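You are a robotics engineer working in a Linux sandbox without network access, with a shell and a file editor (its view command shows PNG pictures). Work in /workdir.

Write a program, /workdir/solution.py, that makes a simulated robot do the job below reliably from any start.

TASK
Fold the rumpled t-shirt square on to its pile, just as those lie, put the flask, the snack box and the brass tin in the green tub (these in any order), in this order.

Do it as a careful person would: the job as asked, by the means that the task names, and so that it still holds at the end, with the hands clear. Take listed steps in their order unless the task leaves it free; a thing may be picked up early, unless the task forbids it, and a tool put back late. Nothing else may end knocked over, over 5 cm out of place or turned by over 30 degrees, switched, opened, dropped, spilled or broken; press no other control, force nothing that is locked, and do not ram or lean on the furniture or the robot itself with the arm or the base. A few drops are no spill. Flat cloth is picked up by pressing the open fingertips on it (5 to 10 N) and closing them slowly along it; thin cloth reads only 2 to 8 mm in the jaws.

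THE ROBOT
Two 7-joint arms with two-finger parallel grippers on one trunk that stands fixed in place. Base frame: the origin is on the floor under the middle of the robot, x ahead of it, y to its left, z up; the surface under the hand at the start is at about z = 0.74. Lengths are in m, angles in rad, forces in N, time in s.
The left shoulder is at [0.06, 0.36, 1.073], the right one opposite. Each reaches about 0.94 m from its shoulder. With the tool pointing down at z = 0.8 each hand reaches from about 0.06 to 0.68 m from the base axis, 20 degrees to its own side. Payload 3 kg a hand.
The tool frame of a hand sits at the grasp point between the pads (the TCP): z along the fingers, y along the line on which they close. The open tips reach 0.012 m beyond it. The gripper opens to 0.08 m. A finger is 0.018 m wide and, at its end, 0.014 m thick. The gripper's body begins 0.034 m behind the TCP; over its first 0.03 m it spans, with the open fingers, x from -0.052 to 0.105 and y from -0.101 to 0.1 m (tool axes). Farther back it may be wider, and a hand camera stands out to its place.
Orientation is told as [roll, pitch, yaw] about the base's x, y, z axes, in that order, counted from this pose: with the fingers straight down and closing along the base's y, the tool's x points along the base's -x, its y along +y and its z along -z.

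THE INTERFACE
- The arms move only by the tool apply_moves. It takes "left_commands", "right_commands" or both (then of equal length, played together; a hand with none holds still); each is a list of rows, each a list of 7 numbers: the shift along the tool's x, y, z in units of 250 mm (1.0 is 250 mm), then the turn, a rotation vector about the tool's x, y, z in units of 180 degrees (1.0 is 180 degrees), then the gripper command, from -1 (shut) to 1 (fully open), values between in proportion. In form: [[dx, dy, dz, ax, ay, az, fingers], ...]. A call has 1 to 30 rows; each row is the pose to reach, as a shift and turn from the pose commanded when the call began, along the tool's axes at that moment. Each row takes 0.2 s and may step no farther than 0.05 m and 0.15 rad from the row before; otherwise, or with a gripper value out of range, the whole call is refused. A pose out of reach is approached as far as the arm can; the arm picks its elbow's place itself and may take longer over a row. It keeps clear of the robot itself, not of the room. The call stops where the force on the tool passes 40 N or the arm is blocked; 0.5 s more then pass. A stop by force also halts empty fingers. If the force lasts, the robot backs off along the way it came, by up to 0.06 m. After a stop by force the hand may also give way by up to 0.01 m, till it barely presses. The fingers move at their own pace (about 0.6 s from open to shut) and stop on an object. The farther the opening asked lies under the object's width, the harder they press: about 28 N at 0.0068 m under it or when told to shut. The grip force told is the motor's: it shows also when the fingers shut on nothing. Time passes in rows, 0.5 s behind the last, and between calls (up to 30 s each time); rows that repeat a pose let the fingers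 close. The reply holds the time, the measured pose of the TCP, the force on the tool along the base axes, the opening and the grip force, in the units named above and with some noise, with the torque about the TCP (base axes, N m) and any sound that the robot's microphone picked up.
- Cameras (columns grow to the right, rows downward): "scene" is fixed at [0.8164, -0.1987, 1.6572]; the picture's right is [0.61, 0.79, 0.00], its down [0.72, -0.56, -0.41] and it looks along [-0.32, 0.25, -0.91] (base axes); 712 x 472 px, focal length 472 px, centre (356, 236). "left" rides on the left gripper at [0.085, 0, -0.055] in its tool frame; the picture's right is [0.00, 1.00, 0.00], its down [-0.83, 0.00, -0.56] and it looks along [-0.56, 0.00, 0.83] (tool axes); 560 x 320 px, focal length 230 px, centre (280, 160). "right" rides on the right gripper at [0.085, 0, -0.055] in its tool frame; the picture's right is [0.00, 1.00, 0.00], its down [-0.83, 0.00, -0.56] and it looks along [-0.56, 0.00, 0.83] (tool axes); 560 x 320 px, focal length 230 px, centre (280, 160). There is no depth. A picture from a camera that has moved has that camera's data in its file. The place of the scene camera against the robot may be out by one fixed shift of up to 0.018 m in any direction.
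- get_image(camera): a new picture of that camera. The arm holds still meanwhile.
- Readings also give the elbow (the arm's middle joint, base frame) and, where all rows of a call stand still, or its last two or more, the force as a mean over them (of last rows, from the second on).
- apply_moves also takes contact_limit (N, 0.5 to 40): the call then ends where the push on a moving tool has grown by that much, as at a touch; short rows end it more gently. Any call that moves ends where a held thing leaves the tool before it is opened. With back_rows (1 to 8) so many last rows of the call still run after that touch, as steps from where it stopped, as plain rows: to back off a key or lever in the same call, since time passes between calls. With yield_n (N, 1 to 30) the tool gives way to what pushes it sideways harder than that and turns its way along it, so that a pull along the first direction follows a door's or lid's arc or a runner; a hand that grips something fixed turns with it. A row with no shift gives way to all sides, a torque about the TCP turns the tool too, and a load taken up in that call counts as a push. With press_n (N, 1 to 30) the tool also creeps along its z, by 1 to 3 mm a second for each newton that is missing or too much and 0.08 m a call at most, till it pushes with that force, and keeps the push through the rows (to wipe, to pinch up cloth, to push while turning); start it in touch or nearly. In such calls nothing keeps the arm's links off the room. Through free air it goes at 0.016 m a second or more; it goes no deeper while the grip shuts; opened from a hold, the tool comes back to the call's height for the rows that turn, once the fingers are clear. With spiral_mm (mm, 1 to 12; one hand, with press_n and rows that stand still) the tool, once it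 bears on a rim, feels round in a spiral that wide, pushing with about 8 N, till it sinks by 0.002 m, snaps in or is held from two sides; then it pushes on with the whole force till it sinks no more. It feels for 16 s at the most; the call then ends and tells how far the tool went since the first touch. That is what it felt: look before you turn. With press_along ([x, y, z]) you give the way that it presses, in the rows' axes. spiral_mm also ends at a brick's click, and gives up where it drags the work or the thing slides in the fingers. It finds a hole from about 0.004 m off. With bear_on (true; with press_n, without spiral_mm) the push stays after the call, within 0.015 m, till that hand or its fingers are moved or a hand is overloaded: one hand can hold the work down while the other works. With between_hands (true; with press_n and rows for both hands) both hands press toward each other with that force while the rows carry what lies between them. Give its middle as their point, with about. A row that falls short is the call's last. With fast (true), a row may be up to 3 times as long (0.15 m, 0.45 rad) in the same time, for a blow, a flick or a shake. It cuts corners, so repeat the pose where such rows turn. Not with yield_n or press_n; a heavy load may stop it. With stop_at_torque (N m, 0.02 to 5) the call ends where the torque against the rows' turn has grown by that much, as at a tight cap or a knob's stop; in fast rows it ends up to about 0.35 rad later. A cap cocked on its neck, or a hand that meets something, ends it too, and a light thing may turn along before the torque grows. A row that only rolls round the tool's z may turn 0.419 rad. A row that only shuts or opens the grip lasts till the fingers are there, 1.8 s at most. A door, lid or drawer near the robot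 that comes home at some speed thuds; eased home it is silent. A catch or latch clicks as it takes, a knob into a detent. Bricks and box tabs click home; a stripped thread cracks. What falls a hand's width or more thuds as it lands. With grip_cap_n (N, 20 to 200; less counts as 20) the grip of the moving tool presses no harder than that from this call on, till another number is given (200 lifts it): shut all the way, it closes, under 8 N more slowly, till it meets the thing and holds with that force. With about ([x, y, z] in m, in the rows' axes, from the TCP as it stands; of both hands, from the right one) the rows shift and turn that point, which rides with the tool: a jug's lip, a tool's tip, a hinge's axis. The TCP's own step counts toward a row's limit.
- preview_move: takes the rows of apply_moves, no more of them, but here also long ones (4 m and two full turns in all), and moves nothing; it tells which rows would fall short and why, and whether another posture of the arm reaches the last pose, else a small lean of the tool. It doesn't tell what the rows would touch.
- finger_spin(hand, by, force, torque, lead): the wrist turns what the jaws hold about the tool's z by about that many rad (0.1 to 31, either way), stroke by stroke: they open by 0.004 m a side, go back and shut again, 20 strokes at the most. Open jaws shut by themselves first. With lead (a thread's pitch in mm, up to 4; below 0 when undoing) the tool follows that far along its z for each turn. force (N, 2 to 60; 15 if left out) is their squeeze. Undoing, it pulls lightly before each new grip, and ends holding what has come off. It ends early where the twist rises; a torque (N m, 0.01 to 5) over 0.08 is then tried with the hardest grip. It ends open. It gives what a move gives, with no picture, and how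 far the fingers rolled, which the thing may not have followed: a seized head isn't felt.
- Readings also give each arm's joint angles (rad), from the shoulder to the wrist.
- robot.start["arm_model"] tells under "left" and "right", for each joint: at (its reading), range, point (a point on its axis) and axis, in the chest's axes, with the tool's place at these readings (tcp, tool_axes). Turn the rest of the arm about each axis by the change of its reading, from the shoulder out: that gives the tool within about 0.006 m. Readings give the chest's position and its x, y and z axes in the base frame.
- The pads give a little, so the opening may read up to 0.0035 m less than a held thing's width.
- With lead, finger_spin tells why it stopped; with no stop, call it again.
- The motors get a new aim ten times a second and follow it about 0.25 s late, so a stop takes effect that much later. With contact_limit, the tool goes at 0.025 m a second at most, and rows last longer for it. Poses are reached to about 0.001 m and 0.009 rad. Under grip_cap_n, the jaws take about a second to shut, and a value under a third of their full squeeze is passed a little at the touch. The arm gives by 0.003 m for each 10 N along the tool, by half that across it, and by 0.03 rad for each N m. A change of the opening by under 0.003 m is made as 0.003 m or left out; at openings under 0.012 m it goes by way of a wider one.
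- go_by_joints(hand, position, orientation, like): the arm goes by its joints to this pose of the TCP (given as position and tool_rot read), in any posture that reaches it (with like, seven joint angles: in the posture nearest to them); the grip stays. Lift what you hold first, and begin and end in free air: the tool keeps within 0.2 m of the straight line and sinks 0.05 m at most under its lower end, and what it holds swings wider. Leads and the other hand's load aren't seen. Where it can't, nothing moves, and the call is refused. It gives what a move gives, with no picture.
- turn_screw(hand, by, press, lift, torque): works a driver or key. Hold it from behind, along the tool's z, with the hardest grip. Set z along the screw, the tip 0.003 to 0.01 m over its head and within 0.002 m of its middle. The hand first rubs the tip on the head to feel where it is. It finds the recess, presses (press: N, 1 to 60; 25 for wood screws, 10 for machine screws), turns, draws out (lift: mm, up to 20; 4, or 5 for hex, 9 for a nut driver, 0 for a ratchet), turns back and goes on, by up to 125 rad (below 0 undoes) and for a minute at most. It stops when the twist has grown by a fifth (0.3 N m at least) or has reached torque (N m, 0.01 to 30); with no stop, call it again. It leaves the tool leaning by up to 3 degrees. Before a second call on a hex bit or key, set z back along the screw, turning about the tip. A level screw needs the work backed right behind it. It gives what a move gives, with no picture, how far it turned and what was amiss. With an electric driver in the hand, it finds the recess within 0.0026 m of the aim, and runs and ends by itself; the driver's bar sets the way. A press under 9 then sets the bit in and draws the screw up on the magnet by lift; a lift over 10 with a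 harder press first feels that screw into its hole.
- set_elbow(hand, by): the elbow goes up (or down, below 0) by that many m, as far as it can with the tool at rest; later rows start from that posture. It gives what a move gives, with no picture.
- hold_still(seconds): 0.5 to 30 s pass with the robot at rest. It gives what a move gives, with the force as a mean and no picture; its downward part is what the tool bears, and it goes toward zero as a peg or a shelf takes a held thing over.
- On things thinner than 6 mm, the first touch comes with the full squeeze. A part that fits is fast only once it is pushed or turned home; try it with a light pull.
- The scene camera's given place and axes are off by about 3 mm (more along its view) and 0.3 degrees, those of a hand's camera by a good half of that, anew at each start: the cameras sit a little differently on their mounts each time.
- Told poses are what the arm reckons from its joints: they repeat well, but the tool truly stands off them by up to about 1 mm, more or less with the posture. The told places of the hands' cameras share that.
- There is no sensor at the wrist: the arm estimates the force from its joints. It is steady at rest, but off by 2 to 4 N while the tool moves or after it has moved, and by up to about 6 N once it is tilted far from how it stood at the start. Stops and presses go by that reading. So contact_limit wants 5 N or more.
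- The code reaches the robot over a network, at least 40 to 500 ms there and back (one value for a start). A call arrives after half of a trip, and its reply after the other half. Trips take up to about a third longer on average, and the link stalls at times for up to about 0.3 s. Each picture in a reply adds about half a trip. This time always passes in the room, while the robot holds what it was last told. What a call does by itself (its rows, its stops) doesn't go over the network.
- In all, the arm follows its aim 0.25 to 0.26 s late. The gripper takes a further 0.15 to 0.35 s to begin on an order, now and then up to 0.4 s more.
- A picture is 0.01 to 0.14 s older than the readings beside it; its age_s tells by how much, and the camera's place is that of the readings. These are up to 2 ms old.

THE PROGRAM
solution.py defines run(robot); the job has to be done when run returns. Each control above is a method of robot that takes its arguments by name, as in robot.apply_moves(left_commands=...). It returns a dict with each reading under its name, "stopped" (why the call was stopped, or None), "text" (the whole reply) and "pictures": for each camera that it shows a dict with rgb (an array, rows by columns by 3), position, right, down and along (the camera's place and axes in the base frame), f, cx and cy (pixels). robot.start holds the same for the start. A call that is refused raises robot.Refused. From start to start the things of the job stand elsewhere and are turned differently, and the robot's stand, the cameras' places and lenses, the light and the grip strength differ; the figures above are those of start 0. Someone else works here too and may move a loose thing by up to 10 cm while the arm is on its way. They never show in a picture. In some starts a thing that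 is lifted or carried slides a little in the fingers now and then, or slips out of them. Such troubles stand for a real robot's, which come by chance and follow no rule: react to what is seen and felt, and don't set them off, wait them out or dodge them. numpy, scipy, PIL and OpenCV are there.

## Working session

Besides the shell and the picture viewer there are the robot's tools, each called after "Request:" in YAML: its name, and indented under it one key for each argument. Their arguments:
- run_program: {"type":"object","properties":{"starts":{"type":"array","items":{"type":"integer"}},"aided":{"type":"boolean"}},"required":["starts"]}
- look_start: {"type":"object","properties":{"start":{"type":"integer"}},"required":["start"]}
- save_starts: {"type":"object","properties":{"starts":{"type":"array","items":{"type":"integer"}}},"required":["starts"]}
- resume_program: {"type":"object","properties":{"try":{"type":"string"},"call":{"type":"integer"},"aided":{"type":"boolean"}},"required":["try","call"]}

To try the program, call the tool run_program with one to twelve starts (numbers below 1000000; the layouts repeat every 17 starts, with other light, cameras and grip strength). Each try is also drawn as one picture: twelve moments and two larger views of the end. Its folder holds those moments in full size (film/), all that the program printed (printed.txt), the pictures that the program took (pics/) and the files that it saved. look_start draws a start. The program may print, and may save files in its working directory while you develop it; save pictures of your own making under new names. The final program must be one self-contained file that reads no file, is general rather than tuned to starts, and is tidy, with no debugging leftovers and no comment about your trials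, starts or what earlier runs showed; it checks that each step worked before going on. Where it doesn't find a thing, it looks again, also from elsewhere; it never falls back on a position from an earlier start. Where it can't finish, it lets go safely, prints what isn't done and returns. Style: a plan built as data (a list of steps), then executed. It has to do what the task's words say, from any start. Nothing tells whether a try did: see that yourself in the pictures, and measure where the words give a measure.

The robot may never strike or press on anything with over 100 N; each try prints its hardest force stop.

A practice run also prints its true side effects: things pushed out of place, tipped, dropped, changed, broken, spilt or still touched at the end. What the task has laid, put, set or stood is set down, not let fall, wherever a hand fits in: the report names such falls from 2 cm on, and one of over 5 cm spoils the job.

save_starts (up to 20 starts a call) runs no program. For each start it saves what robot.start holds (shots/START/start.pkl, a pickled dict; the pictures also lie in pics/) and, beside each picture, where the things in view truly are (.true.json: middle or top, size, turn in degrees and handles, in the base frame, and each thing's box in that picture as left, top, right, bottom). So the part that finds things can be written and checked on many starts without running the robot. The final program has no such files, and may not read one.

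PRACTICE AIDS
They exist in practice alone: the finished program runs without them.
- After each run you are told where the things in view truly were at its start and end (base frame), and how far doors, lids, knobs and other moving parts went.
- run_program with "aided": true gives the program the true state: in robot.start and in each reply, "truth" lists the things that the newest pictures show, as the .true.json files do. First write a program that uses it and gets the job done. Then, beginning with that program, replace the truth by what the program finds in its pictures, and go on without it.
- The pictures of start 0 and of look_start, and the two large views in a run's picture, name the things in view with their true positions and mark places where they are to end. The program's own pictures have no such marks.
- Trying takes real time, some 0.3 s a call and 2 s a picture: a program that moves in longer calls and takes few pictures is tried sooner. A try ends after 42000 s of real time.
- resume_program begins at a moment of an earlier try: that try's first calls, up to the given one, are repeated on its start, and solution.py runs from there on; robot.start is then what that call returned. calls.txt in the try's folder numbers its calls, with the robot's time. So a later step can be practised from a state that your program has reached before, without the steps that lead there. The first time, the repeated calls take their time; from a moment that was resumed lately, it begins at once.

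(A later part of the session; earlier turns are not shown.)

```bash
cd /workdir; cat dev/mk.sh dev/top.py dev/cat.py dev/ortho.py dev/tr.py; cat solution.py | tail -80
```

```text
#!/bin/bash
rm -rf /tmp/var; mkdir -p /tmp/var; chmod 777 /tmp/var
cat /workdir/dev/xlib.py - > /workdir/solution.py
python3 -m py_compile /workdir/solution.py
import sys,pickle,cv2,numpy as np
sys.path.insert(0,'/workdir/dev')
from ortho import ortho
# top.py out x0 x1 y0 y1 res cols z files
out=sys.argv[1]; x0,x1,y0,y1,res=map(float,sys.argv[2:7]); cols=int(sys.argv[7]); z=float(sys.argv[8]); ims=[]
for f in sys.argv[9:]:
    p,t=pickle.load(open(f,'rb')); im=ortho(p,x0,x1,y0,y1,res,z)[:,:,::-1].copy()
    for x in np.arange(np.ceil(x0/.05)*.05,x1,.05):
        r=int((x1-x)/res); cv2.line(im,(0,r),(6,r),(255,255,255)); cv2.putText(im,f'{x:.2f}',(8,r+4),0,.33,(255,255,255))
    for y in np.arange(np.ceil(y0/.05)*.05,y1,.05):
        c=int((y1-y)/res); cv2.line(im,(c,0),(c,6),(255,255,255)); cv2.putText(im,f'{y:.2f}',(c-14,16),0,.33,(255,255,255))
    for s in t or []:
        if s['name']=='yellow t-shirt':
            for q in s['own_corners']+[s['neck']]: cv2.circle(im,(int((y1-q[1])/res),int((x1-q[0])/res)),2,(0,0,255),-1)
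    cv2.putText(im,f.replace('runs/','')[:-4],(40,im.shape[0]-6),0,.4,(0,0,255)); ims.append(im)
while len(ims)%cols: ims.append(ims[0]*0)
cv2.imwrite(out,np.vstack([np.hstack(ims[i:i+cols]) for i in range(0,len(ims),cols)]))
import sys,cv2,numpy as np
# cat.py out scale cols files...
out,sc,cols=sys.argv[1],float(sys.argv[2]),int(sys.argv[3])
ims=[cv2.imread(f) for f in sys.argv[4:]]
ims=[cv2.resize(i,None,fx=sc,fy=sc,interpolation=cv2.INTER_CUBIC if sc>1 else cv2.INTER_AREA) for i in ims]
H=max(i.shape[0] for i in ims);W=max(i.shape[1] for i in ims)
rows=(len(ims)+cols-1)//cols
o=np.zeros((rows*H,cols*W,3),np.uint8)
for k,i in enumerate(ims):
    o[k//cols*H:k//cols*H+i.shape[0],k%cols*W:k%cols*W+i.shape[1]]=i
    cv2.putText(o,sys.argv[4+k].split('/')[-1][:-4],(k%cols*W+4,k//cols*H+14),0,.45,(0,0,255),1)
cv2.imwrite(out,o)
import pickle,json,numpy as np,cv2
def ortho(p,x0,x1,y0,y1,res,z=0.74):
    xs=np.arange(x1,x0,-res); ys=np.arange(y1,y0,-res)
    X,Y=np.meshgrid(xs,ys,indexing='ij')
    P=np.stack([X,Y,np.full_like(X,z)],-1)-np.array(p['position'])
    d=P@np.array(p['along']); u=p['cx']+p['f']*(P@np.array(p['right']))/d; v=p['cy']+p['f']*(P@np.array(p['down']))/d
    u[d<0]=-10
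    return cv2.remap(p['rgb'],(u-.5).astype('f4'),(v-.5).astype('f4'),cv2.INTER_LINEAR)
if __name__=='__main__':
    ims=[]
    for s in range(17):
        d=pickle.load(open(f'shots/{s}/start.pkl','rb'))['pictures']
        o=[ortho(d[c],0.15,1.3,-1.2,0.7,0.004) for c in('scene','right','left')]
        im=o[0].copy()
        for k in o[1:]:
            blue=(k[...,2].astype(int)>k[...,0].astype(int)+15)|(k[...,0].astype(int)>k[...,2].astype(int)+40)
            bad=~((im[...,2].astype(int)>im[...,0].astype(int)+15)|(np.ptp(im,axis=2)>35))
            im[blue&bad]=k[blue&bad]
        for x in np.arange(.2,1.3,.2): cv2.line(im,(0,int((1.3-x)/.004)),(8,int((1.3-x)/.004)),(255,0,0))
        for sy in (.36,-.36): cv2.circle(im,(int((.7-sy)/.004),int((1.3-.06)/.004)),int(.75/.004),(255,255,255))
        cv2.putText(im,str(s),(10,30),0,1,(255,0,0),2)
        ims.append(im)
    ims.append(ims[0]*0)
    cv2.imwrite('view/o1.jpg',np.vstack([np.hstack(ims[i:i+3]) for i in(0,3,6)])[:,:,::-1])
    cv2.imwrite('view/o2.jpg',np.vstack([np.hstack(ims[i:i+3]) for i in(9,12,15)])[:,:,::-1])
def transfer(x,e,yc,far=.606,yp=-.555):
    x.go('over',right=[([e+.012,yc,.88],down(HP),.25),([e+.012,yc,.80],),([e+.012,yc,.775],),([e+.012,yc,.766],),([e+.012,yc,.761],),([e+.012,yc,.757],)],left=([.6,.25,1.0],frame([0,-1,0.1],[0,0,1])))
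    x.grip({'right':[-1]})
    L=.215
    x.go('lift',right=[(V(e+.012+L*(1-np.cos(a)),yc,.757+L*np.sin(a)),) for a in np.linspace(0,1.4,7)[1:]]+[(V(e+.2,yc,1.04),)])
    x.go('carry',right=([far,yp,1.04],down(-HP)),left=([.75,-.1,.98],frame([-.3,-1,0.3],[0,0,1])))
    x.pic('left','hang')
    x.go('lay',right=[(V(far-L*np.sin(a),yp,.795+L*np.cos(a)),down(-HP,.6*a/HP,0)) for a in np.linspace(0,HP,9)])
    x.grip({'right':[-.3]},'open')
    p=x.cmd['right'][0]
    x.go('off',right=[(p+[-.03,0,.015],),(p+[-.04,0,.08],),(*x.lookpose((.49,yp),.38),1)])
    x.pic('right','pile'); x.pic('left','pile')
        s.go('thing',left=[([p[0],p[1],.97],down(yaw),1),(p,None)])
        s.grip({'left':[g]})
        s.go('thing',left=[([p[0],p[1],.97],None),([q[0],q[1],.97],down(0)),(q,None)])
        s.grip({'left':[1]})
        s.go('thing',left=([q[0],q[1],1.],None))
def variant():
    import os
    for k in range(100):
        try: os.close(os.open(f'/tmp/var/{k}',os.O_CREAT|os.O_EXCL)); print('VARIANT',k); open(f'VARIANT_{k}','w'); return k
        except FileExistsError: pass
def near(yaw,ref=0.): return (yaw-ref+np.pi/2)%np.pi-np.pi/2+ref
def V(*a): return np.array(a,float)
def clear5(x):
    T={t['name']:t for t in x.r.start['truth']}
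    x.move_thing(T['flask'],(.62,.45),.85,-.4,0)
    x.move_thing(T['snack box'],(.68,.30),.76,.1,near(np.radians(T['snack box']['yaw'])+np.pi/2))
    x.move_thing(T['brass tin'],(.78,.38),.765,.1,0)
HP=np.pi/2
SG={'left':1,'right':-1}
def pinch2(x,spec,z=.755,g=0.):
    '''spec: hand -> (xy,R)'''
    x.go('over',**{h:[([*q,.85],Q,g),([*q,.775],None),([*q,z],None)] for h,(q,Q) in spec.items()})
    x.grip({h:[-1] for h in spec})
def release(x,hs,g=-.3,up=.06):
    x.grip({h:[g] for h in hs},'open')
def look(x,tag,xy=(.52,-.15),h=.45):
    L=x.cmd['left'][0]; Rr=x.cmd['right'][0]
    x.go('away',left=[([L[0],L[1],max(L[2],.86)],None),([.5,.3,1.08],down(0))],right=[([Rr[0],Rr[1],max(Rr[2],.86)],None),(*x.lookpose(xy,h),1)])
    return x.pic('right',tag)
def lay2(x,span,L,x0,x1,yaw,yc=-.15,lean=.25):
    d=np.sign(x1-x0)
    def both(px,z): return {h:[([a,yc+s*span/2,b],down(yaw*-s,lean,-s*HP)) for a,b in zip(px,z)] for h,s in SG.items()}
    x.go('stretch',**both([x0],[.76+L]))
    x.go('lay',**both([x0+d*.03,x1-d*.08,x1],[.70+L,.79,.765]))
    release(x,SG)

def arc(p0,p1,z0,z1,h,n=8):
    p0=np.array(p0,float);p1=np.array(p1,float)
    return [V(*(p0+(p1-p0)*(1-np.cos(a))/2),z0+(z1-z0)*a/np.pi+h*np.sin(a)) for a in np.linspace(0,np.pi,n+1)[1:]]

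def tilt(Q,lean,toward): return Rot.from_rotvec(V(np.sin(toward),-np.cos(toward),0)*lean).as_matrix()@Q
def fold(x,spec,z1=.772,z=.755,g=-.3,hf=.33,lean=.45):
    """spec: hand -> (from xy,to xy,R)"""
    x.go('over',**{h:[([*a,.84],Q,g),([*a,.80],),([*a,.775],),([*a,.764],),([*a,.759],),([*a,z],)] for h,(a,b,Q) in spec.items()})
    x.grip({h:[-1] for h in spec})
    w={};o={}
    for h,(a,b,Q) in spec.items():
        d=np.subtract(b,a); L=np.linalg.norm(d); d=d/L; az=np.arctan2(-d[1],-d[0])
        w[h]=[(p,tilt(Q,lean*(i+1)/8,az)) for i,p in enumerate(arc(a,b,.757,z1,hf*L))]
        o[h]=[(V(*(b+.012*d),z1+.004),),(V(*(b+.03*d),z1+.02),),(V(*(b+.04*d),.85),)]
    x.go('fold',**w)
    x.grip({h:[-.6] for h in spec},'open')
    x.go('off',**o)
LH=([.5,.3,1.0],down(0)); RH=([.5,-.45,1.0],down(0))
def run(robot):
    x=X(robot)
    x.go('prep',right=([.625,-.31,.92],down(0)))
    fold(x,{'right':((.625,-.308),(.625,-.092),down(0))})
    x.go('prep',right=[([.6,-.2,.95],down(0)),RH],left=[LH,([.61,.1,.92],down(0))])
    fold(x,{'left':((.61,.078),(.61,-.118),down(0))},z1=.776)
    x.go('prep',left=([.5,.1,.95],down(0)))
    fold(x,{'left':((.365,.036),(.36,-.07),down(0))})
    x.go('prep',left=([.42,-.1,.92],down(0)))
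    c=x.corner(0)
    fold(x,{'left':((c[0]+.006,c[1]+.016),(.33,-.148),down(0))})
    look(x,'f2')
    x.go('prep',left=([.36,.05,.92],down(-HP,.15,-HP)),right=([.36,-.22,.92],down(HP,.15,HP)))
    fold(x,{'left':((.345,-.034),(.64,-.030),down(-HP,.15,-HP)),'right':((.34,-.178),(.645,-.182),down(HP,.15,HP))},z=.757,z1=.785)
    look(x,'f3')
    e=.497
    S={'left':(-.030,down(-HP,.15,-HP)),'right':(-.180,down(HP,.15,HP))}
    x.go('prep',left=([e,.05,.92],S['left'][1]),right=([e,-.25,.92],S['right'][1]))
    x.go('over',**{h:[([e+.008,y,.84],Q,0.)]+[([e+.008,y,z],) for z in(.80,.775,.766,.761,.757)] for h,(y,Q) in S.items()})
    x.grip({h:[-1] for h in S})
    L=.21
    x.go('lift',**{h:[(V(e+.008+L*(1-np.cos(a)),y,.757+L*np.sin(a)),) for a in np.linspace(0,1.4,6)[1:]]+[(V(e+.18,y,.985),),(V(.36,y-.08,.985),)] for h,(y,Q) in S.items()})
    x.go('lay',**{h:[(V(.36+.24*np.sin(a),y-.08,.772+.205*np.cos(a)),tilt(Q,.4*a/HP,np.pi)) for a in np.linspace(0,HP,9)[1:]] for h,(y,Q) in S.items()})
    x.grip({h:[-.5] for h in S},'open')
    x.go('off',**{h:[(x.cmd[h][0]+[.012,0,.004],),(x.cmd[h][0]+[.03,0,.02],),(x.cmd[h][0]+[.04,0,.08],)] for h in S})
    look(x,'up')
```

```bash
cd /workdir; ls runs/010_start56 runs/007_start56 runs/009_start56 runs/005_start73 view; cat runs/010_start56/log.txt | head -80
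```

```text
runs/005_start73:
VARIANT_3
calls.txt
film
film.png
log.txt
p01_hang_left.pkl
p01_hang_left.png
p02_held_scene.pkl
p02_held_scene.png
p03_laid_right.pkl
p03_laid_right.png
pics
printed.txt
solution.py

runs/007_start56:
VARIANT_1
calls.txt
film
film.png
log.txt
p01_hang_left.pkl
p01_hang_left.png
p02_hang_left.pkl
p02_hang_left.png
p03_laid1_right.pkl
p03_laid1_right.png
p04_laid2_right.pkl
p04_laid2_right.png
p05_collar_right.pkl
p05_collar_right.png
pics
printed.txt
solution.py

runs/009_start56:
calls.txt
film
film.png
log.txt
p01_f2_right.pkl
p01_f2_right.png
p02_f3_right.pkl
p02_f3_right.png
p03_hang_left.pkl
p03_hang_left.png
p04_pile_right.pkl
p04_pile_right.png
p05_pile_left.pkl
p05_pile_left.png
pics
printed.txt
solution.py

runs/010_start56:
calls.txt
film
film.png
log.txt
p01_f2_right.pkl
p01_f2_right.png
p02_f3_right.pkl
p02_f3_right.png
p03_up_right.pkl
p03_up_right.png
pics
printed.txt
solution.py

view:
a.jpg
b.png
c.png
d.png
o1.jpg
o2.jpg
sheet0.jpg
sheet12.jpg
sheet15.jpg
sheet3.jpg
sheet6.jpg
sheet9.jpg
[prep] t=89.8 real=4  | l [0.5  0.3  1.08] F=[0.8, -0.5, -0.3] w=0.0279 g=0.1 | r [ 0.624 -0.31   0.919] F=[-0.3, 0.4, 1.5] w=0.0799 g=0.1
     [[0.308, -0.255, 0.742], [0.377, 0.006, 0.742], [0.585, 0.088, 0.741], [0.648, -0.319, 0.75]] [0.709, -0.099, 0.742] 0.768 0.84
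[over] t=91.8 real=20  | l [0.5   0.301 1.08 ] F=[0.1, 0.0, -0.2] w=0.0279 g=0.0 | r [ 0.625 -0.307  0.755] F=[-0.6, -1.0, 2.9] w=0.0282 g=0.1
     [[0.308, -0.255, 0.742], [0.377, 0.006, 0.742], [0.585, 0.088, 0.741], [0.646, -0.32, 0.749]] [0.709, -0.099, 0.742] 0.768 0.84
[grip] t=97.4 real=91  | l [0.5   0.301 1.08 ] F=[0.2, 0.1, -0.2] w=0.0279 g=0.1 | r [ 0.626 -0.307  0.755] F=[-0.3, -0.6, 3.4] w=0.0031 g=11.2
     [[0.308, -0.255, 0.742], [0.377, 0.006, 0.742], [0.585, 0.088, 0.741], [0.649, -0.308, 0.744]] [0.709, -0.099, 0.742] 0.768 0.84
[fold] t=99.7 real=128  | l [0.5   0.301 1.08 ] F=[0.5, 0.2, -0.9] w=0.0279 g=0.0 | r [ 0.626 -0.091  0.772] F=[-0.6, -0.2, 1.9] w=0.0031 g=10.8
     [[0.339, -0.265, 0.742], [0.377, 0.006, 0.742], [0.585, 0.088, 0.741], [0.649, -0.097, 0.763]] [0.71, -0.097, 0.742] 0.774 0.67
[open] t=100.9 real=148  | l [0.5  0.3  1.08] F=[0.3, -0.1, -0.6] w=0.0279 g=0.0 | r [ 0.626 -0.091  0.772] F=[-0.7, -0.1, 1.9] w=0.016 g=0.1
     [[0.339, -0.265, 0.742], [0.377, 0.006, 0.742], [0.585, 0.088, 0.741], [0.647, -0.104, 0.768]] [0.71, -0.097, 0.742] 0.773 0.67
[off] t=102.5 real=169  | l [0.5  0.3  1.08] F=[0.1, 0.2, -1.2] w=0.0279 g=0.1 | r [ 0.626 -0.051  0.851] F=[-0.5, 1.5, 1.7] w=0.016 g=0.1
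     [[0.339, -0.265, 0.742], [0.377, 0.006, 0.742], [0.585, 0.088, 0.741], [0.631, -0.062, 0.759]] [0.71, -0.097, 0.742] 0.77 0.67
[prep] t=106.3 real=176  | l [0.609 0.102 0.92 ] F=[1.3, -0.6, -1.1] w=0.0279 g=0.0 | r [ 0.5   -0.448  0.999] F=[-0.4, 0.0, 0.5] w=0.016 g=0.0
     [[0.339, -0.265, 0.742], [0.377, 0.006, 0.742], [0.585, 0.088, 0.741], [0.631, -0.062, 0.759]] [0.71, -0.097, 0.742] 0.77 0.67
[over] t=108.3 real=192  | l [0.61  0.08  0.755] F=[0.4, 0.8, 0.8] w=0.0279 g=0.0 | r [ 0.5   -0.448  0.999] F=[-0.4, 0.1, 0.5] w=0.016 g=0.0
     [[0.339, -0.265, 0.742], [0.377, 0.006, 0.742], [0.583, 0.09, 0.741], [0.631, -0.062, 0.759]] [0.71, -0.097, 0.742] 0.77 0.67
[grip] t=110.5 real=227  | l [0.61  0.081 0.755] F=[0.3, -0.1, 2.6] w=0.0024 g=25.3 | r [ 0.5   -0.448  0.999] F=[-0.5, 0.0, 0.4] w=0.016 g=0.0
     [[0.339, -0.265, 0.742], [0.377, 0.006, 0.742], [0.583, 0.091, 0.743], [0.63, -0.062, 0.76]] [0.709, -0.095, 0.742] 0.77 0.67
[fold] t=113.5 real=275  | l [ 0.609 -0.116  0.774] F=[0.3, 0.0, 0.2] w=0.0024 g=24.8 | r [ 0.5   -0.448  0.999] F=[-0.7, -0.3, 0.1] w=0.016 g=0.1
     [[0.339, -0.265, 0.742], [0.378, 0.007, 0.742], [0.58, -0.106, 0.764], [0.63, -0.061, 0.754]] [0.71, -0.096, 0.742] 0.775 0.53
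[open] t=115.5 real=302  | l [ 0.61  -0.118  0.774] F=[0.7, -0.2, 0.2] w=0.0163 g=0.2 | r [ 0.5   -0.448  0.999] F=[-0.6, -0.2, 0.2] w=0.016 g=0.0
     [[0.339, -0.265, 0.742], [0.378, 0.007, 0.742], [0.575, -0.111, 0.765], [0.63, -0.061, 0.754]] [0.71, -0.096, 0.742] 0.775 0.53
  SHORT left [-0.002  0.028 -0.071] ['left hand out of reach, approached as far as the arm can: row 2 (row 2: the arm is stretched; short by 0.023 m and 0.0 rad)']
[off] t=116.7 real=319  | l [ 0.608 -0.13   0.779] F=[-0.6, 0.7, -1.1] w=0.0163 g=0.0 | r [ 0.5   -0.448  0.999] F=[-0.4, -0.3, 0.2] w=0.016 g=0.0
     [[0.339, -0.265, 0.742], [0.378, 0.007, 0.742], [0.575, -0.115, 0.766], [0.63, -0.061, 0.754]] [0.71, -0.096, 0.742] 0.775 0.53
[prep] t=120.2 real=334  | l [0.5  0.1  0.95] F=[0.6, 0.4, -0.6] w=0.0163 g=0.0 | r [ 0.5   -0.448  0.999] F=[-0.6, -0.7, 0.1] w=0.016 g=0.0
     [[0.339, -0.265, 0.742], [0.378, 0.007, 0.742], [0.575, -0.115, 0.766], [0.63, -0.061, 0.754]] [0.71, -0.096, 0.742] 0.775 0.53
[over] t=122.8 real=351  | l [0.366 0.035 0.757] F=[-0.7, 0.7, 6.5] w=0.0282 g=0.1 | r [ 0.5   -0.448  0.999] F=[-0.9, -0.8, 0.1] w=0.016 g=0.2
     [[0.339, -0.265, 0.742], [0.379, 0.007, 0.741], [0.574, -0.115, 0.766], [0.629, -0.061, 0.754]] [0.71, -0.096, 0.742] 0.771 0.54
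[grip] t=124.0 real=367  | l [0.366 0.034 0.758] F=[0.1, -0.7, 6.6] w=0.0 g=27.5 | r [ 0.5   -0.448  0.999] F=[-0.7, -0.6, 0.0] w=0.016 g=0.0
     [[0.333, -0.254, 0.742], [0.379, 0.022, 0.741], [0.569, -0.111, 0.766], [0.628, -0.06, 0.754]] [0.708, -0.097, 0.742] 0.77 0.54
[fold] t=127.0 real=394  | l [ 0.36  -0.07   0.772] F=[0.1, -0.1, 1.0] w=0.0 g=27.8 | r [ 0.5   -0.448  0.999] F=[-0.6, -0.9, 0.6] w=0.016 g=0.0
     [[0.333, -0.254, 0.742], [0.379, 0.021, 0.741], [0.569, -0.111, 0.766], [0.628, -0.06, 0.754]] [0.708, -0.097, 0.742] 0.77 0.54
[open] t=128.0 real=403  | l [ 0.36  -0.07   0.772] F=[0.2, -0.2, 0.9] w=0.016 g=0.0 | r [ 0.5   -0.448  0.999] F=[-0.5, -0.9, 0.5] w=0.016 g=0.0
     [[0.333, -0.254, 0.742], [0.379, 0.021, 0.741], [0.569, -0.111, 0.766], [0.628, -0.06, 0.754]] [0.708, -0.097, 0.742] 0.77 0.54
[off] t=129.4 real=412  | l [ 0.359 -0.109  0.85 ] F=[-0.4, 0.7, -0.7] w=0.016 g=0.1 | r [ 0.5   -0.448  0.999] F=[-0.6, -0.8, 0.5] w=0.016 g=0.0
     [[0.333, -0.254, 0.742], [0.379, 0.021, 0.741], [0.569, -0.111, 0.766], [0.628, -0.06, 0.754]] [0.708, -0.097, 0.742] 0.77 0.54
[prep] t=130.8 real=416  | l [ 0.42 -0.1   0.92] F=[-0.1, 0.4, -0.6] w=0.016 g=0.2 | r [ 0.5   -0.448  0.999] F=[-1.0, -1.0, 0.2] w=0.016 g=0.1
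     [[0.333, -0.254, 0.742], [0.379, 0.021, 0.741], [0.569, -0.111, 0.766], [0.628, -0.06, 0.754]] [0.708, -0.097, 0.742] 0.77 0.54
[over] t=133.3 real=431  | l [ 0.34  -0.238  0.756] F=[-0.1, 0.1, 2.8] w=0.0279 g=0.0 | r [ 0.5   -0.448  0.999] F=[-0.8, -0.7, 0.1] w=0.016 g=0.1
     [[0.334, -0.255, 0.741], [0.379, 0.021, 0.741], [0.569, -0.111, 0.766], [0.628, -0.06, 0.754]] [0.708, -0.097, 0.742] 0.769 0.54
[grip] t=138.9 real=527  | l [ 0.34  -0.238  0.756] F=[-0.6, 0.4, 3.6] w=0.002 g=19.4 | r [ 0.5   -0.448  0.999] F=[-0.8, -0.6, 0.4] w=0.016 g=0.0
     [[0.334, -0.238, 0.742], [0.378, 0.019, 0.742], [0.567, -0.112, 0.766], [0.627, -0.061, 0.754]] [0.708, -0.097, 0.742] 0.769 0.54
[fold] t=141.3 real=575  | l [ 0.331 -0.148  0.772] F=[0.5, 0.4, -0.5] w=0.002 g=18.9 | r [ 0.5   -0.448  0.999] F=[-0.6, -0.8, 0.3] w=0.016 g=0.1
     [[0.326, -0.155, 0.76], [0.378, 0.019, 0.742], [0.568, -0.112, 0.766], [0.627, -0.061, 0.754]] [0.708, -0.097, 0.742] 0.776 0.52
[open] t=142.5 real=600  | l [ 0.331 -0.148  0.772] F=[0.7, 0.4, -0.5] w=0.016 g=0.0 | r [ 0.5   -0.448  0.999] F=[-0.4, -0.7, 0.4] w=0.016 g=0.0
     [[0.324, -0.162, 0.759], [0.378, 0.019, 0.742], [0.568, -0.112, 0.766], [0.627, -0.061, 0.754]] [0.708, -0.097, 0.742] 0.776 0.52
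[off] t=143.9 real=618  | l [ 0.326 -0.107  0.85 ] F=[0.9, 0.1, -1.2] w=0.016 g=0.1 | r [ 0.5   -0.448  0.999] F=[-0.1, -0.7, 0.4] w=0.016 g=0.1
     [[0.317, -0.162, 0.765], [0.378, 0.019, 0.742], [0.568, -0.112, 0.766], [0.627, -0.061, 0.754]] [0.708, -0.097, 0.742] 0.777 0.52
[away] t=147.9 real=625  | l [0.5   0.3   1.079] F=[0.7, 0.2, 0.1] w=0.016 g=0.0 | r [ 0.574 -0.151  1.105] F=[0.3, 0.3, 1.2] w=0.0799 g=0.1
     [[0.317, -0.162, 0.765], [0.378, 0.019, 0.742], [0.568, -0.112, 0.766], [0.627, -0.061, 0.754]] [0.708, -0.097, 0.742] 0.777 0.52
pic right f2
[prep] t=151.9 real=635  | l [0.36  0.051 0.92 ] F=[1.0, 0.2, -0.6] w=0.016 g=0.0 | r [ 0.361 -0.218  0.919] F=[-1.6, -1.0, 1.0] w=0.0799 g=0.1
     [[0.317, -0.162, 0.765], [0.378, 0.019, 0.742], [0.568, -0.112, 0.766], [0.627, -0.061, 0.754]] [0.708, -0.097, 0.742] 0.777 0.52
[over] t=154.6 real=662  | l [ 0.345 -0.034  0.757] F=[0.0, 1.2, 3.4] w=0.0279 g=0.2 | r [ 0.341 -0.176  0.759] F=[-0.6, 0.5, 12.6] w=0.0275 g=0.0
     [[0.315, -0.159, 0.746], [0.378, 0.019, 0.742], [0.568, -0.112, 0.766], [0.627, -0.061, 0.754]] [0.708, -0.097, 0.742] 0.769 0.52
[grip] t=157.4 real=721  | l [ 0.346 -0.034  0.758] F=[-0.1, 0.4, 2.6] w=0.0037 g=37.8 | r [ 0.341 -0.176  0.759] F=[-1.8, -0.1, 10.8] w=0.0034 g=38.4
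     [[0.322, -0.16, 0.747], [0.37, 0.018, 0.742], [0.563, -0.11, 0.766], [0.623, -0.059, 0.754]] [0.704, -0.096, 0.742] 0.769 0.5
[fold] t=160.8 real=790  | l [ 0.64  -0.03   0.785] F=[1.2, 0.1, -2.2] w=0.0034 g=38.3 | r [ 0.646 -0.181  0.785] F=[-1.9, 0.0, -0.1] w=0.0031 g=37.7
     [[0.624, -0.166, 0.78], [0.591, 0.031, 0.767], [0.568, -0.111, 0.761], [0.624, -0.059, 0.752]] [0.704, -0.096, 0.742] 0.787 0.29
[open] t=162.0 real=812  | l [ 0.64  -0.029  0.785] F=[0.9, -0.8, -1.2] w=0.0163 g=0.0 | r [ 0.646 -0.18   0.785] F=[-1.7, -0.4, -0.2] w=0.016 g=0.1
     [[0.619, -0.165, 0.78], [0.594, 0.034, 0.768], [0.567, -0.113, 0.759], [0.624, -0.059, 0.752]] [0.704, -0.096, 0.742] 0.785 0.29
[off] t=163.4 real=835  | l [ 0.68  -0.029  0.85 ] F=[1.5, 0.5, -1.9] w=0.0163 g=0.0 | r [ 0.686 -0.182  0.85 ] F=[-0.9, 1.2, -0.3] w=0.016 g=0.1
     [[0.673, -0.161, 0.773], [0.596, 0.033, 0.768], [0.567, -0.112, 0.759], [0.624, -0.059, 0.752]] [0.704, -0.096, 0.742] 0.791 0.29
[away] t=166.8 real=853  | l [0.498 0.301 1.078] F=[1.2, -0.8, -1.6] w=0.0163 g=0.0 | r [ 0.575 -0.15   1.105] F=[-0.8, -0.3, -0.1] w=0.0796 g=0.1
     [[0.673, -0.161, 0.773], [0.596, 0.033, 0.768], [0.567, -0.112, 0.759], [0.624, -0.059, 0.752]] [0.704, -0.096, 0.742] 0.791 0.29
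pic right f3
[prep] t=170.0 real=861  | l [0.497 0.05  0.92 ] F=[1.0, -0.2, -0.2] w=0.0163 g=0.0 | r [ 0.497 -0.249  0.92 ] F=[-0.1, -0.5, -0.2] w=0.0796 g=0.1
     [[0.673, -0.161, 0.773], [0.596, 0.033, 0.768], [0.567, -0.112, 0.759], [0.624, -0.059, 0.752]] [0.704, -0.096, 0.742] 0.791 0.29
[over] t=172.2 real=884  | l [ 0.506 -0.03   0.762] F=[-0.3, 1.1, 11.7] w=0.0401 g=0.0 | r [ 0.507 -0.178  0.76 ] F=[-1.9, -0.9, 9.7] w=0.0394 g=0.0
     [[0.672, -0.163, 0.773], [0.592, 0.033, 0.767], [0.565, -0.112, 0.759], [0.623, -0.059, 0.752]] [0.704, -0.096, 0.742] 0.791 0.3
[grip] t=173.4 real=914  | l [ 0.507 -0.03   0.762] F=[1.4, 2.0, 10.5] w=0.0044 g=37.7 | r [ 0.507 -0.178  0.76 ] F=[0.7, -0.5, 10.5] w=0.0037 g=38.5
     [[0.665, -0.164, 0.769], [0.577, 0.034, 0.768], [0.556, -0.113, 0.76], [0.614, -0.058, 0.752]] [0.695, -0.094, 0.742] 0.791 0.28
[lift] t=178.0 real=1014  | l [ 0.36  -0.11   0.985] F=[1.0, -0.6, -0.5] w=0.0041 g=37.8 | r [ 0.36  -0.258  0.984] F=[-0.3, 0.4, -0.1] w=0.0034 g=37.6
     [[0.372, -0.27, 0.788], [0.38, -0.056, 0.8], [0.375, -0.188, 0.893], [0.344, -0.142, 0.84]] [0.326, -0.175, 0.765] 0.985 0.11
[lay] t=180.8 real=1083  | l [ 0.6   -0.11   0.774] F=[1.5, -0.5, 0.3] w=0.0041 g=37.6 | r [ 0.602 -0.258  0.774] F=[-1.2, 0.1, 3.1] w=0.0034 g=37.9
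     [[0.499, -0.276, 0.752], [0.522, -0.055, 0.75], [0.583, -0.178, 0.744], [0.512, -0.144, 0.756]] [0.443, -0.183, 0.742] 0.776 0.29
[open] t=186.5 real=1229  | l [ 0.601 -0.11   0.773] F=[1.0, 0.0, -0.5] w=0.0201 g=0.0 | r [ 0.601 -0.258  0.772] F=[-0.7, -0.5, 1.9] w=0.0201 g=0.0
     [[0.499, -0.276, 0.752], [0.522, -0.054, 0.749], [0.583, -0.178, 0.745], [0.512, -0.144, 0.756]] [0.443, -0.183, 0.742] 0.777 0.3
[off] t=188.0 real=1262  | l [ 0.64  -0.11   0.852] F=[1.0, -0.7, -0.8] w=0.0201 g=0.1 | r [ 0.641 -0.259  0.852] F=[-0.8, 1.3, 0.7] w=0.0204 g=0.1
```

View /workdir/start0/pics/000_scene.png

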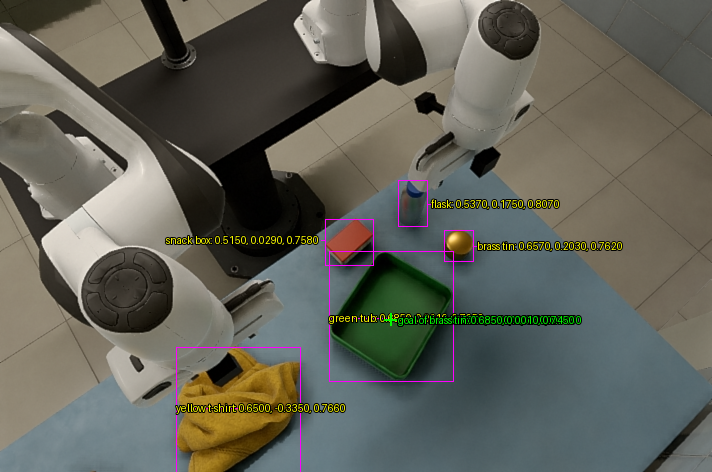

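```bash
cd /workdir; python3 dev/top.py view/a.png 0.25 0.8 -0.7 0.15 0.0016 2 0.745 runs/007_start56/p03_laid1_right.pkl runs/007_start56/p04_laid2_right.pkl runs/010_start56/p01_f2_right.pkl runs/010_start56/p02_f3_right.pkl runs/010_start56/p03_up_right.pkl runs/009_start56/p04_pile_right.pkl; python3 - <<'E'
import json
for s in range(17):
    import glob
    f=glob.glob(f'/workdir/shots/{s}/pics/*scene.true.json')
    T={}
    for f in glob.glob(f'/workdir/shots/{s}/pics/*.true.json'):
        d=json.load(open(f))
        d=d if isinstance(d,list) else d.get('things',d)
        for t in d: T[t['name']]=t
    print(s,{k:[round(c,2) for c in (v.get('centre') or v.get('top') or [0,0])[:2]] for k,v in T.items()})
print(json.dumps(T)[:3000])
E
```

```text
0 {'yellow t-shirt': [0.65, -0.34], 'flask': [0.54, 0.17], 'school basket': [0.69, 0.0], 'snack box': [0.52, 0.03], 'brass tin': [0.66, 0.2], 'green tub': [0.69, 0.0]}
1 {'yellow t-shirt': [0.71, -0.27], 'flask': [0.47, 0.15], 'school basket': [0.67, 0.17], 'snack box': [0.59, -0.05], 'brass tin': [0.85, 0.01], 'green tub': [0.67, 0.17], 'folded yellow t-shirt': [0.64, -0.6]}
2 {'yellow t-shirt': [0.48, -0.34], 'flask': [0.31, 0.03], 'school basket': [0.51, -0.04], 'snack box': [0.31, -0.11], 'brass tin': [0.81, -0.01], 'green tub': [0.51, -0.04], 'folded yellow t-shirt': [0.49, -0.66]}
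3 {'yellow t-shirt': [0.62, -0.27], 'flask': [0.41, 0.26], 'school basket': [0.56, 0.04], 'snack box': [0.4, 0.11], 'brass tin': [0.75, -0.05], 'folded yellow t-shirt': [0.54, -0.61], 'green tub': [0.56, 0.04]}
4 {'yellow t-shirt': [0.66, -0.17], 'flask': [0.5, 0.24], 'school basket': [0.72, 0.12], 'snack box': [0.53, -0.0], 'brass tin': [0.9, 0.08], 'green tub': [0.72, 0.12], 'folded yellow t-shirt': [0.69, -0.56]}
5 {'yellow t-shirt': [0.5, -0.24], 'flask': [0.33, 0.14], 'school basket': [0.49, 0.23], 'snack box': [0.39, -0.04], 'brass tin': [0.73, -0.05], 'green tub': [0.49, 0.23], 'folded yellow t-shirt': [0.49, -0.56]}
6 {'yellow t-shirt': [0.5, -0.41], 'flask': [0.44, 0.14], 'school basket': [0.55, -0.11], 'snack box': [0.55, 0.12], 'brass tin': [0.84, -0.02], 'green tub': [0.55, -0.11]}
7 {'yellow t-shirt': [0.44, -0.41], 'flask': [0.4, 0.18], 'school basket': [0.43, 0.0], 'snack box': [0.31, -0.23], 'brass tin': [0.65, -0.01], 'green tub': [0.43, 0.0], 'folded yellow t-shirt': [0.44, -0.7]}
8 {'yellow t-shirt': [0.41, -0.21], 'flask': [0.57, -0.05], 'school basket': [0.49, 0.15], 'snack box': [0.29, -0.01], 'brass tin': [0.66, -0.07], 'green tub': [0.49, 0.15], 'folded yellow t-shirt': [0.44, -0.61]}
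9 {'yellow t-shirt': [0.55, -0.42], 'flask': [0.55, -0.17], 'school basket': [0.42, 0.07], 'snack box': [0.35, -0.25], 'brass tin': [0.64, -0.1], 'green tub': [0.42, 0.07], 'folded yellow t-shirt': [0.49, -0.76]}
10 {'yellow t-shirt': [0.58, -0.36], 'flask': [0.43, 0.26], 'school basket': [0.58, -0.01], 'snack box': [0.38, -0.07], 'brass tin': [0.86, -0.05], 'green tub': [0.58, -0.01]}
11 {'yellow t-shirt': [0.65, -0.32], 'flask': [0.41, -0.14], 'school basket': [0.6, 0.05], 'snack box': [0.42, -0.01], 'brass tin': [0.83, -0.15], 'green tub': [0.6, 0.05], 'folded yellow t-shirt': [0.59, -0.71]}
12 {'yellow t-shirt': [0.48, -0.4], 'flask': [0.33, -0.25], 'school basket': [0.43, 0.18], 'snack box': [0.54, -0.06], 'brass tin': [0.36, -0.15], 'green tub': [0.43, 0.18], 'folded yellow t-shirt': [0.49, -0.7]}
13 {'yellow t-shirt': [0.55, -0.27], 'flask': [0.52, -0.1], 'school basket': [0.5, 0.21], 'snack box': [0.35, -0.06], 'brass tin': [0.69, 0.07], 'green tub': [0.5, 0.21], 'folded yellow t-shirt': [0.49, -0.61]}
14 {'yellow t-shirt': [0.49, -0.29], 'flask': [0.37, 0.09], 'school basket': [0.54, 0.03], 'snack box': [0.44, 0.26], 'brass tin': [0.73, 0.16], 'green tub': [0.54, 0.03]}
15 {'yellow t-shirt': [0.47, -0.49], 'flask': [0.41, 0.04], 'school basket': [0.64, -0.15], 'snack box': [0.32, -0.22], 'brass tin': [0.76, 0.02]}
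16 {'yellow t-shirt': [0.57, -0.17], 'flask': [0.47, 0.32], 'school basket': [0.61, 0.12], 'snack box': [0.41, 0.13], 'brass tin': [0.81, 0.12], 'green tub': [0.61, 0.12], 'folded yellow t-shirt': [0.59, -0.56]}
{"yellow t-shirt": {"name": "yellow t-shirt", "centre": [0.568, -0.167, 0.766], "corners": [[0.635, -0.074, 0.748], [0.474, -0.097, 0.745], [0.483, -0.221, 0.771], [0.632, -0.285, 0.747]], "top_z": 0.813, "own_corners": [[0.582, -0.179, 0.741], [0.569, -0.113, 0.741], [0.56, -0.072, 0.745], [0.606, -0.258, 0.741]], "lies_open": 0.24, "neck": [0.605, -0.058, 0.741], "box": [0, 70, 9, 117]}, "flask": {"name": "flask", "centre": [0.465, 0.322, 0.807], "size": [0.05, 0.05, 0.135], "yaw": -146.0, "tilt": 0, "foot_top_z": [0.74, 0.875], "box": [216, 0, 257, 6]}, "school basket": {"name": "school basket", "top": [0.609, 0.123, 0.745], "size": [0.162, 0.192], "yaw": 22.0}, "snack box": {"name": "snack box", "centre": [0.414, 0.128, 0.758], "size": [0.053, 0.088, 0.036], "yaw": -132.0, "tilt": 0, "foot_top_z": [0.74, 0.776]}, "brass tin": {"name": "brass tin", "centre": [0.815, 0.121, 0.762], "size": [0.054, 0.054, 0.044], "yaw": -67.0, "tilt": 0, "foot_top_z": [0.74, 0.784], "box": [137, 187, 174, 221]}, "green tub": {"name": "green tub", "centre": [0.609, 0.123, 0.765], "size": [0.17, 0.2, 0.05], "yaw": 22.0, "tilt": 0, "foot_top_z": [0.74, 0.79], "box": [0, 13, 203, 174]}, "folded yellow t-shirt": {"name": "folded yellow t-shirt", "centre": [0.591, -0.555, 0.771], "size": [0.189, 0.229, 0.021], "yaw": -89.0, "tilt": 0, "foot_top_z": [0.761, 0.782]}}
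```

View /workdir/view/a.png

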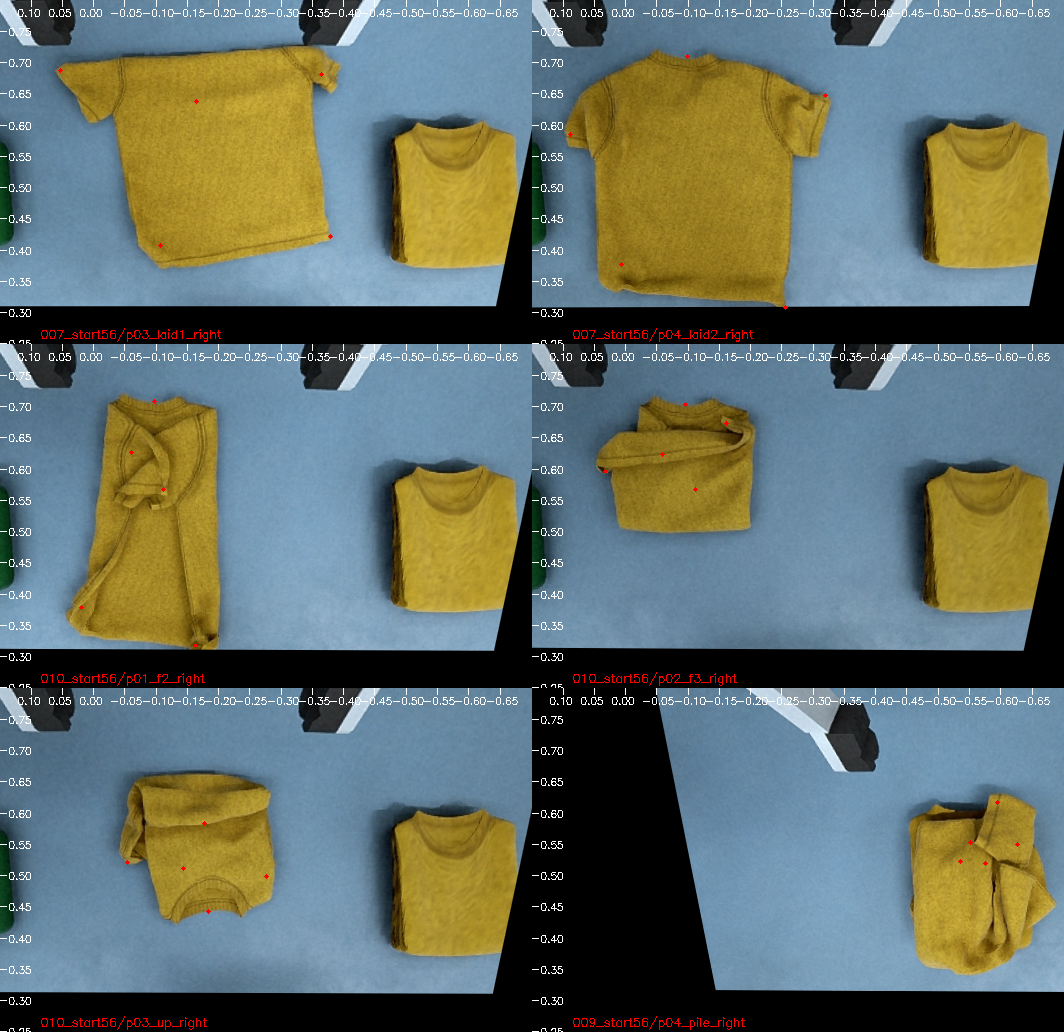

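```bash
cd /workdir
sed -n 36,60p runs/010_start56/calls.txt | cut -c1-260; sed -n '/^def run/,$p' runs/007_start56/solution.py; python3 - <<'E'
import pickle,numpy as np
d=pickle.load(open('/workdir/shots/0/start.pkl','rb'))
print(d.keys())
import json
print(json.dumps(d['arm_model'])[:2500])
E
```

```text
36 83.6 s apply_moves
37 87.6 s apply_moves
38 87.7 s get_image
39 89.8 s apply_moves
40 91.8 s apply_moves
41 97.4 s apply_moves
42 99.7 s apply_moves
43 100.9 s apply_moves
44 102.5 s apply_moves
45 106.3 s apply_moves
46 108.3 s apply_moves
47 110.5 s apply_moves
48 113.5 s apply_moves
49 115.5 s apply_moves
50 116.7 s apply_moves
51 120.2 s apply_moves
52 122.8 s apply_moves
53 124.0 s apply_moves
54 127.0 s apply_moves
55 128.0 s apply_moves
56 129.4 s apply_moves
57 130.8 s apply_moves
58 133.3 s apply_moves
59 138.9 s apply_moves
60 141.3 s apply_moves
def run(robot):
    v=variant(); x=X(robot); clear5(x)
    x.go('wait',left=([.52,.2,1.0],frame([0,-1,0.1],[0,0,1])))
    pinch2(x,{'right':pinch(x,'right',3,np.pi/4)})
    p=x.cmd['right'][0]
    x.go('lift',right=[(p+[0,0,.1],None),([.52,-.17,1.35],down(0,.5,np.pi/2))])
    x.grip({'right':[-1]*3},'settle')
    x.pic('left','hang')
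    p=x.corner(2 if v<2 else 1); Q=frame([0,-1,0.],[0,0,1])
    x.go('air',left=[(p+[0,.1,.012],Q,0.)])
    x.pic('left','hang')
    p=x.corner(2 if v<2 else 1)
    x.go('air',left=[(p+[0,-.002,.012],Q)])
    x.grip({'left':[-1]})
    span=np.linalg.norm(x.cmd['left'][0]-x.cmd['right'][0]); x.log('span',span)
    if v in(0,2): lay2(x,span,.3,.72,.38,0)
    else: lay2(x,span,.3,.36,.68,0)
    look(x,'laid1')
    if v<2: hem(x); lay2(x,.272,.38,.74,.35,HP)
    if v==2: pair(x,2,3,0,.01); lay2(x,.4,.3,.72,.38,0)
    if v==3: pair(x,0,1,HP,.015); lay2(x,.27,.38,.74,.35,HP)
    look(x,'laid2')
    if v<2:
        x.go('close',right=x.lookpose((.66,-.15),.22)); x.pic('right','collar')
dict_keys(['stopped', 'text', 'time', 'left_position', 'left_tool_rot', 'left_wrist_force', 'left_ft_torque', 'left_width', 'left_finger_force', 'left_joint angles', 'left_elbow', 'right_position', 'right_tool_rot', 'right_wrist_force', 'right_ft_torque', 'right_width', 'right_finger_force', 'right_joint angles', 'right_elbow', 'chest position', 'chest axes', 'pictures', 'arm_model'])
{"left": {"at": [0.20106, 0.11903, 0.10507, 2.10399, -0.01623, 0.92049, 0.31451], "range": [[-2.86234, 2.86234], [-1.72788, 1.72788], [-2.86234, 2.86234], [0.10472, 3.03687], [-2.86234, 2.86234], [-0.57596, 3.12414], [-3.64774, 2.07694]], "point": [[0.06, 0.36, 0.0], [0.06, 0.36, 0.0], [0.0967, 0.3525, 0.3138], [0.1748, 0.3278, 0.304], [0.5131, 0.2189, 0.1368], [0.5131, 0.2189, 0.1368], [0.5967, 0.1917, 0.0297]], "axis": [[0.0, 0.0, -1.0], [0.1997, 0.9798, 0.0], [-0.1163, 0.0237, -0.9929], [0.3007, 0.9536, -0.0125], [-0.7561, 0.2464, 0.6063], [0.3101, 0.9507, 0.0005], [0.0009, -0.0008, 1.0]], "slides": [false, false, false, false, false, false, false], "tcp": [0.5966, 0.1918, -0.0703], "tool_axes": [[-1.0, 0.0008, 0.0009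], [0.0008, 1.0, 0.0008], [-0.0009, 0.0008, -1.0]]}, "right": {"at": [0.09093, 0.12252, 0.07278, 2.045, -0.01082, 0.97424, 0.1693], "range": [[-2.86234, 2.86234], [-1.72788, 1.72788], [-2.86234, 2.86234], [0.10472, 3.03687], [-2.86234, 2.86234], [-0.57596, 3.12414], [-3.64774, 2.07694]], "point": [[0.06, -0.36, 0.0], [0.06, -0.36, 0.0], [0.0985, -0.3565, 0.3136], [0.1792, -0.3431, 0.3036], [0.5382, -0.2827, 0.1562], [0.5382, -0.2827, 0.1562], [0.625, -0.2679, 0.0492]], "axis": [[0.0, 0.0, 1.0], [-0.0908, 0.9959, 0.0], [0.1217, 0.0111, 0.9925], [-0.1624, 0.9867, 0.0089], [0.8156, 0.1393, -0.5616], [-0.1683, 0.9857, 0.0], [0.0002, 0.0, -1.0]], "slides": [false, false, false, false, false, false, false], "tcp": [0.625, -0.2679, -0.0508], "tool_axes": [[-1.0, 0.0003, -0.0002], [0.0003, 1.0, 0.0], [0.0002, 0.0, -1.0]]}}
```

```bash
cd /workdir; python3 dev/top.py view/a.png 0.25 0.8 -0.45 0.15 0.0017 3 0.745 runs/007_start*/p0[34]_laid*.pkl runs/005_start*/p0*_laid*.pkl; ls runs/007_start*/p0*_laid*.pkl runs/005_start*/p0*_laid*.pkl | wc -l
```

```text
14
```

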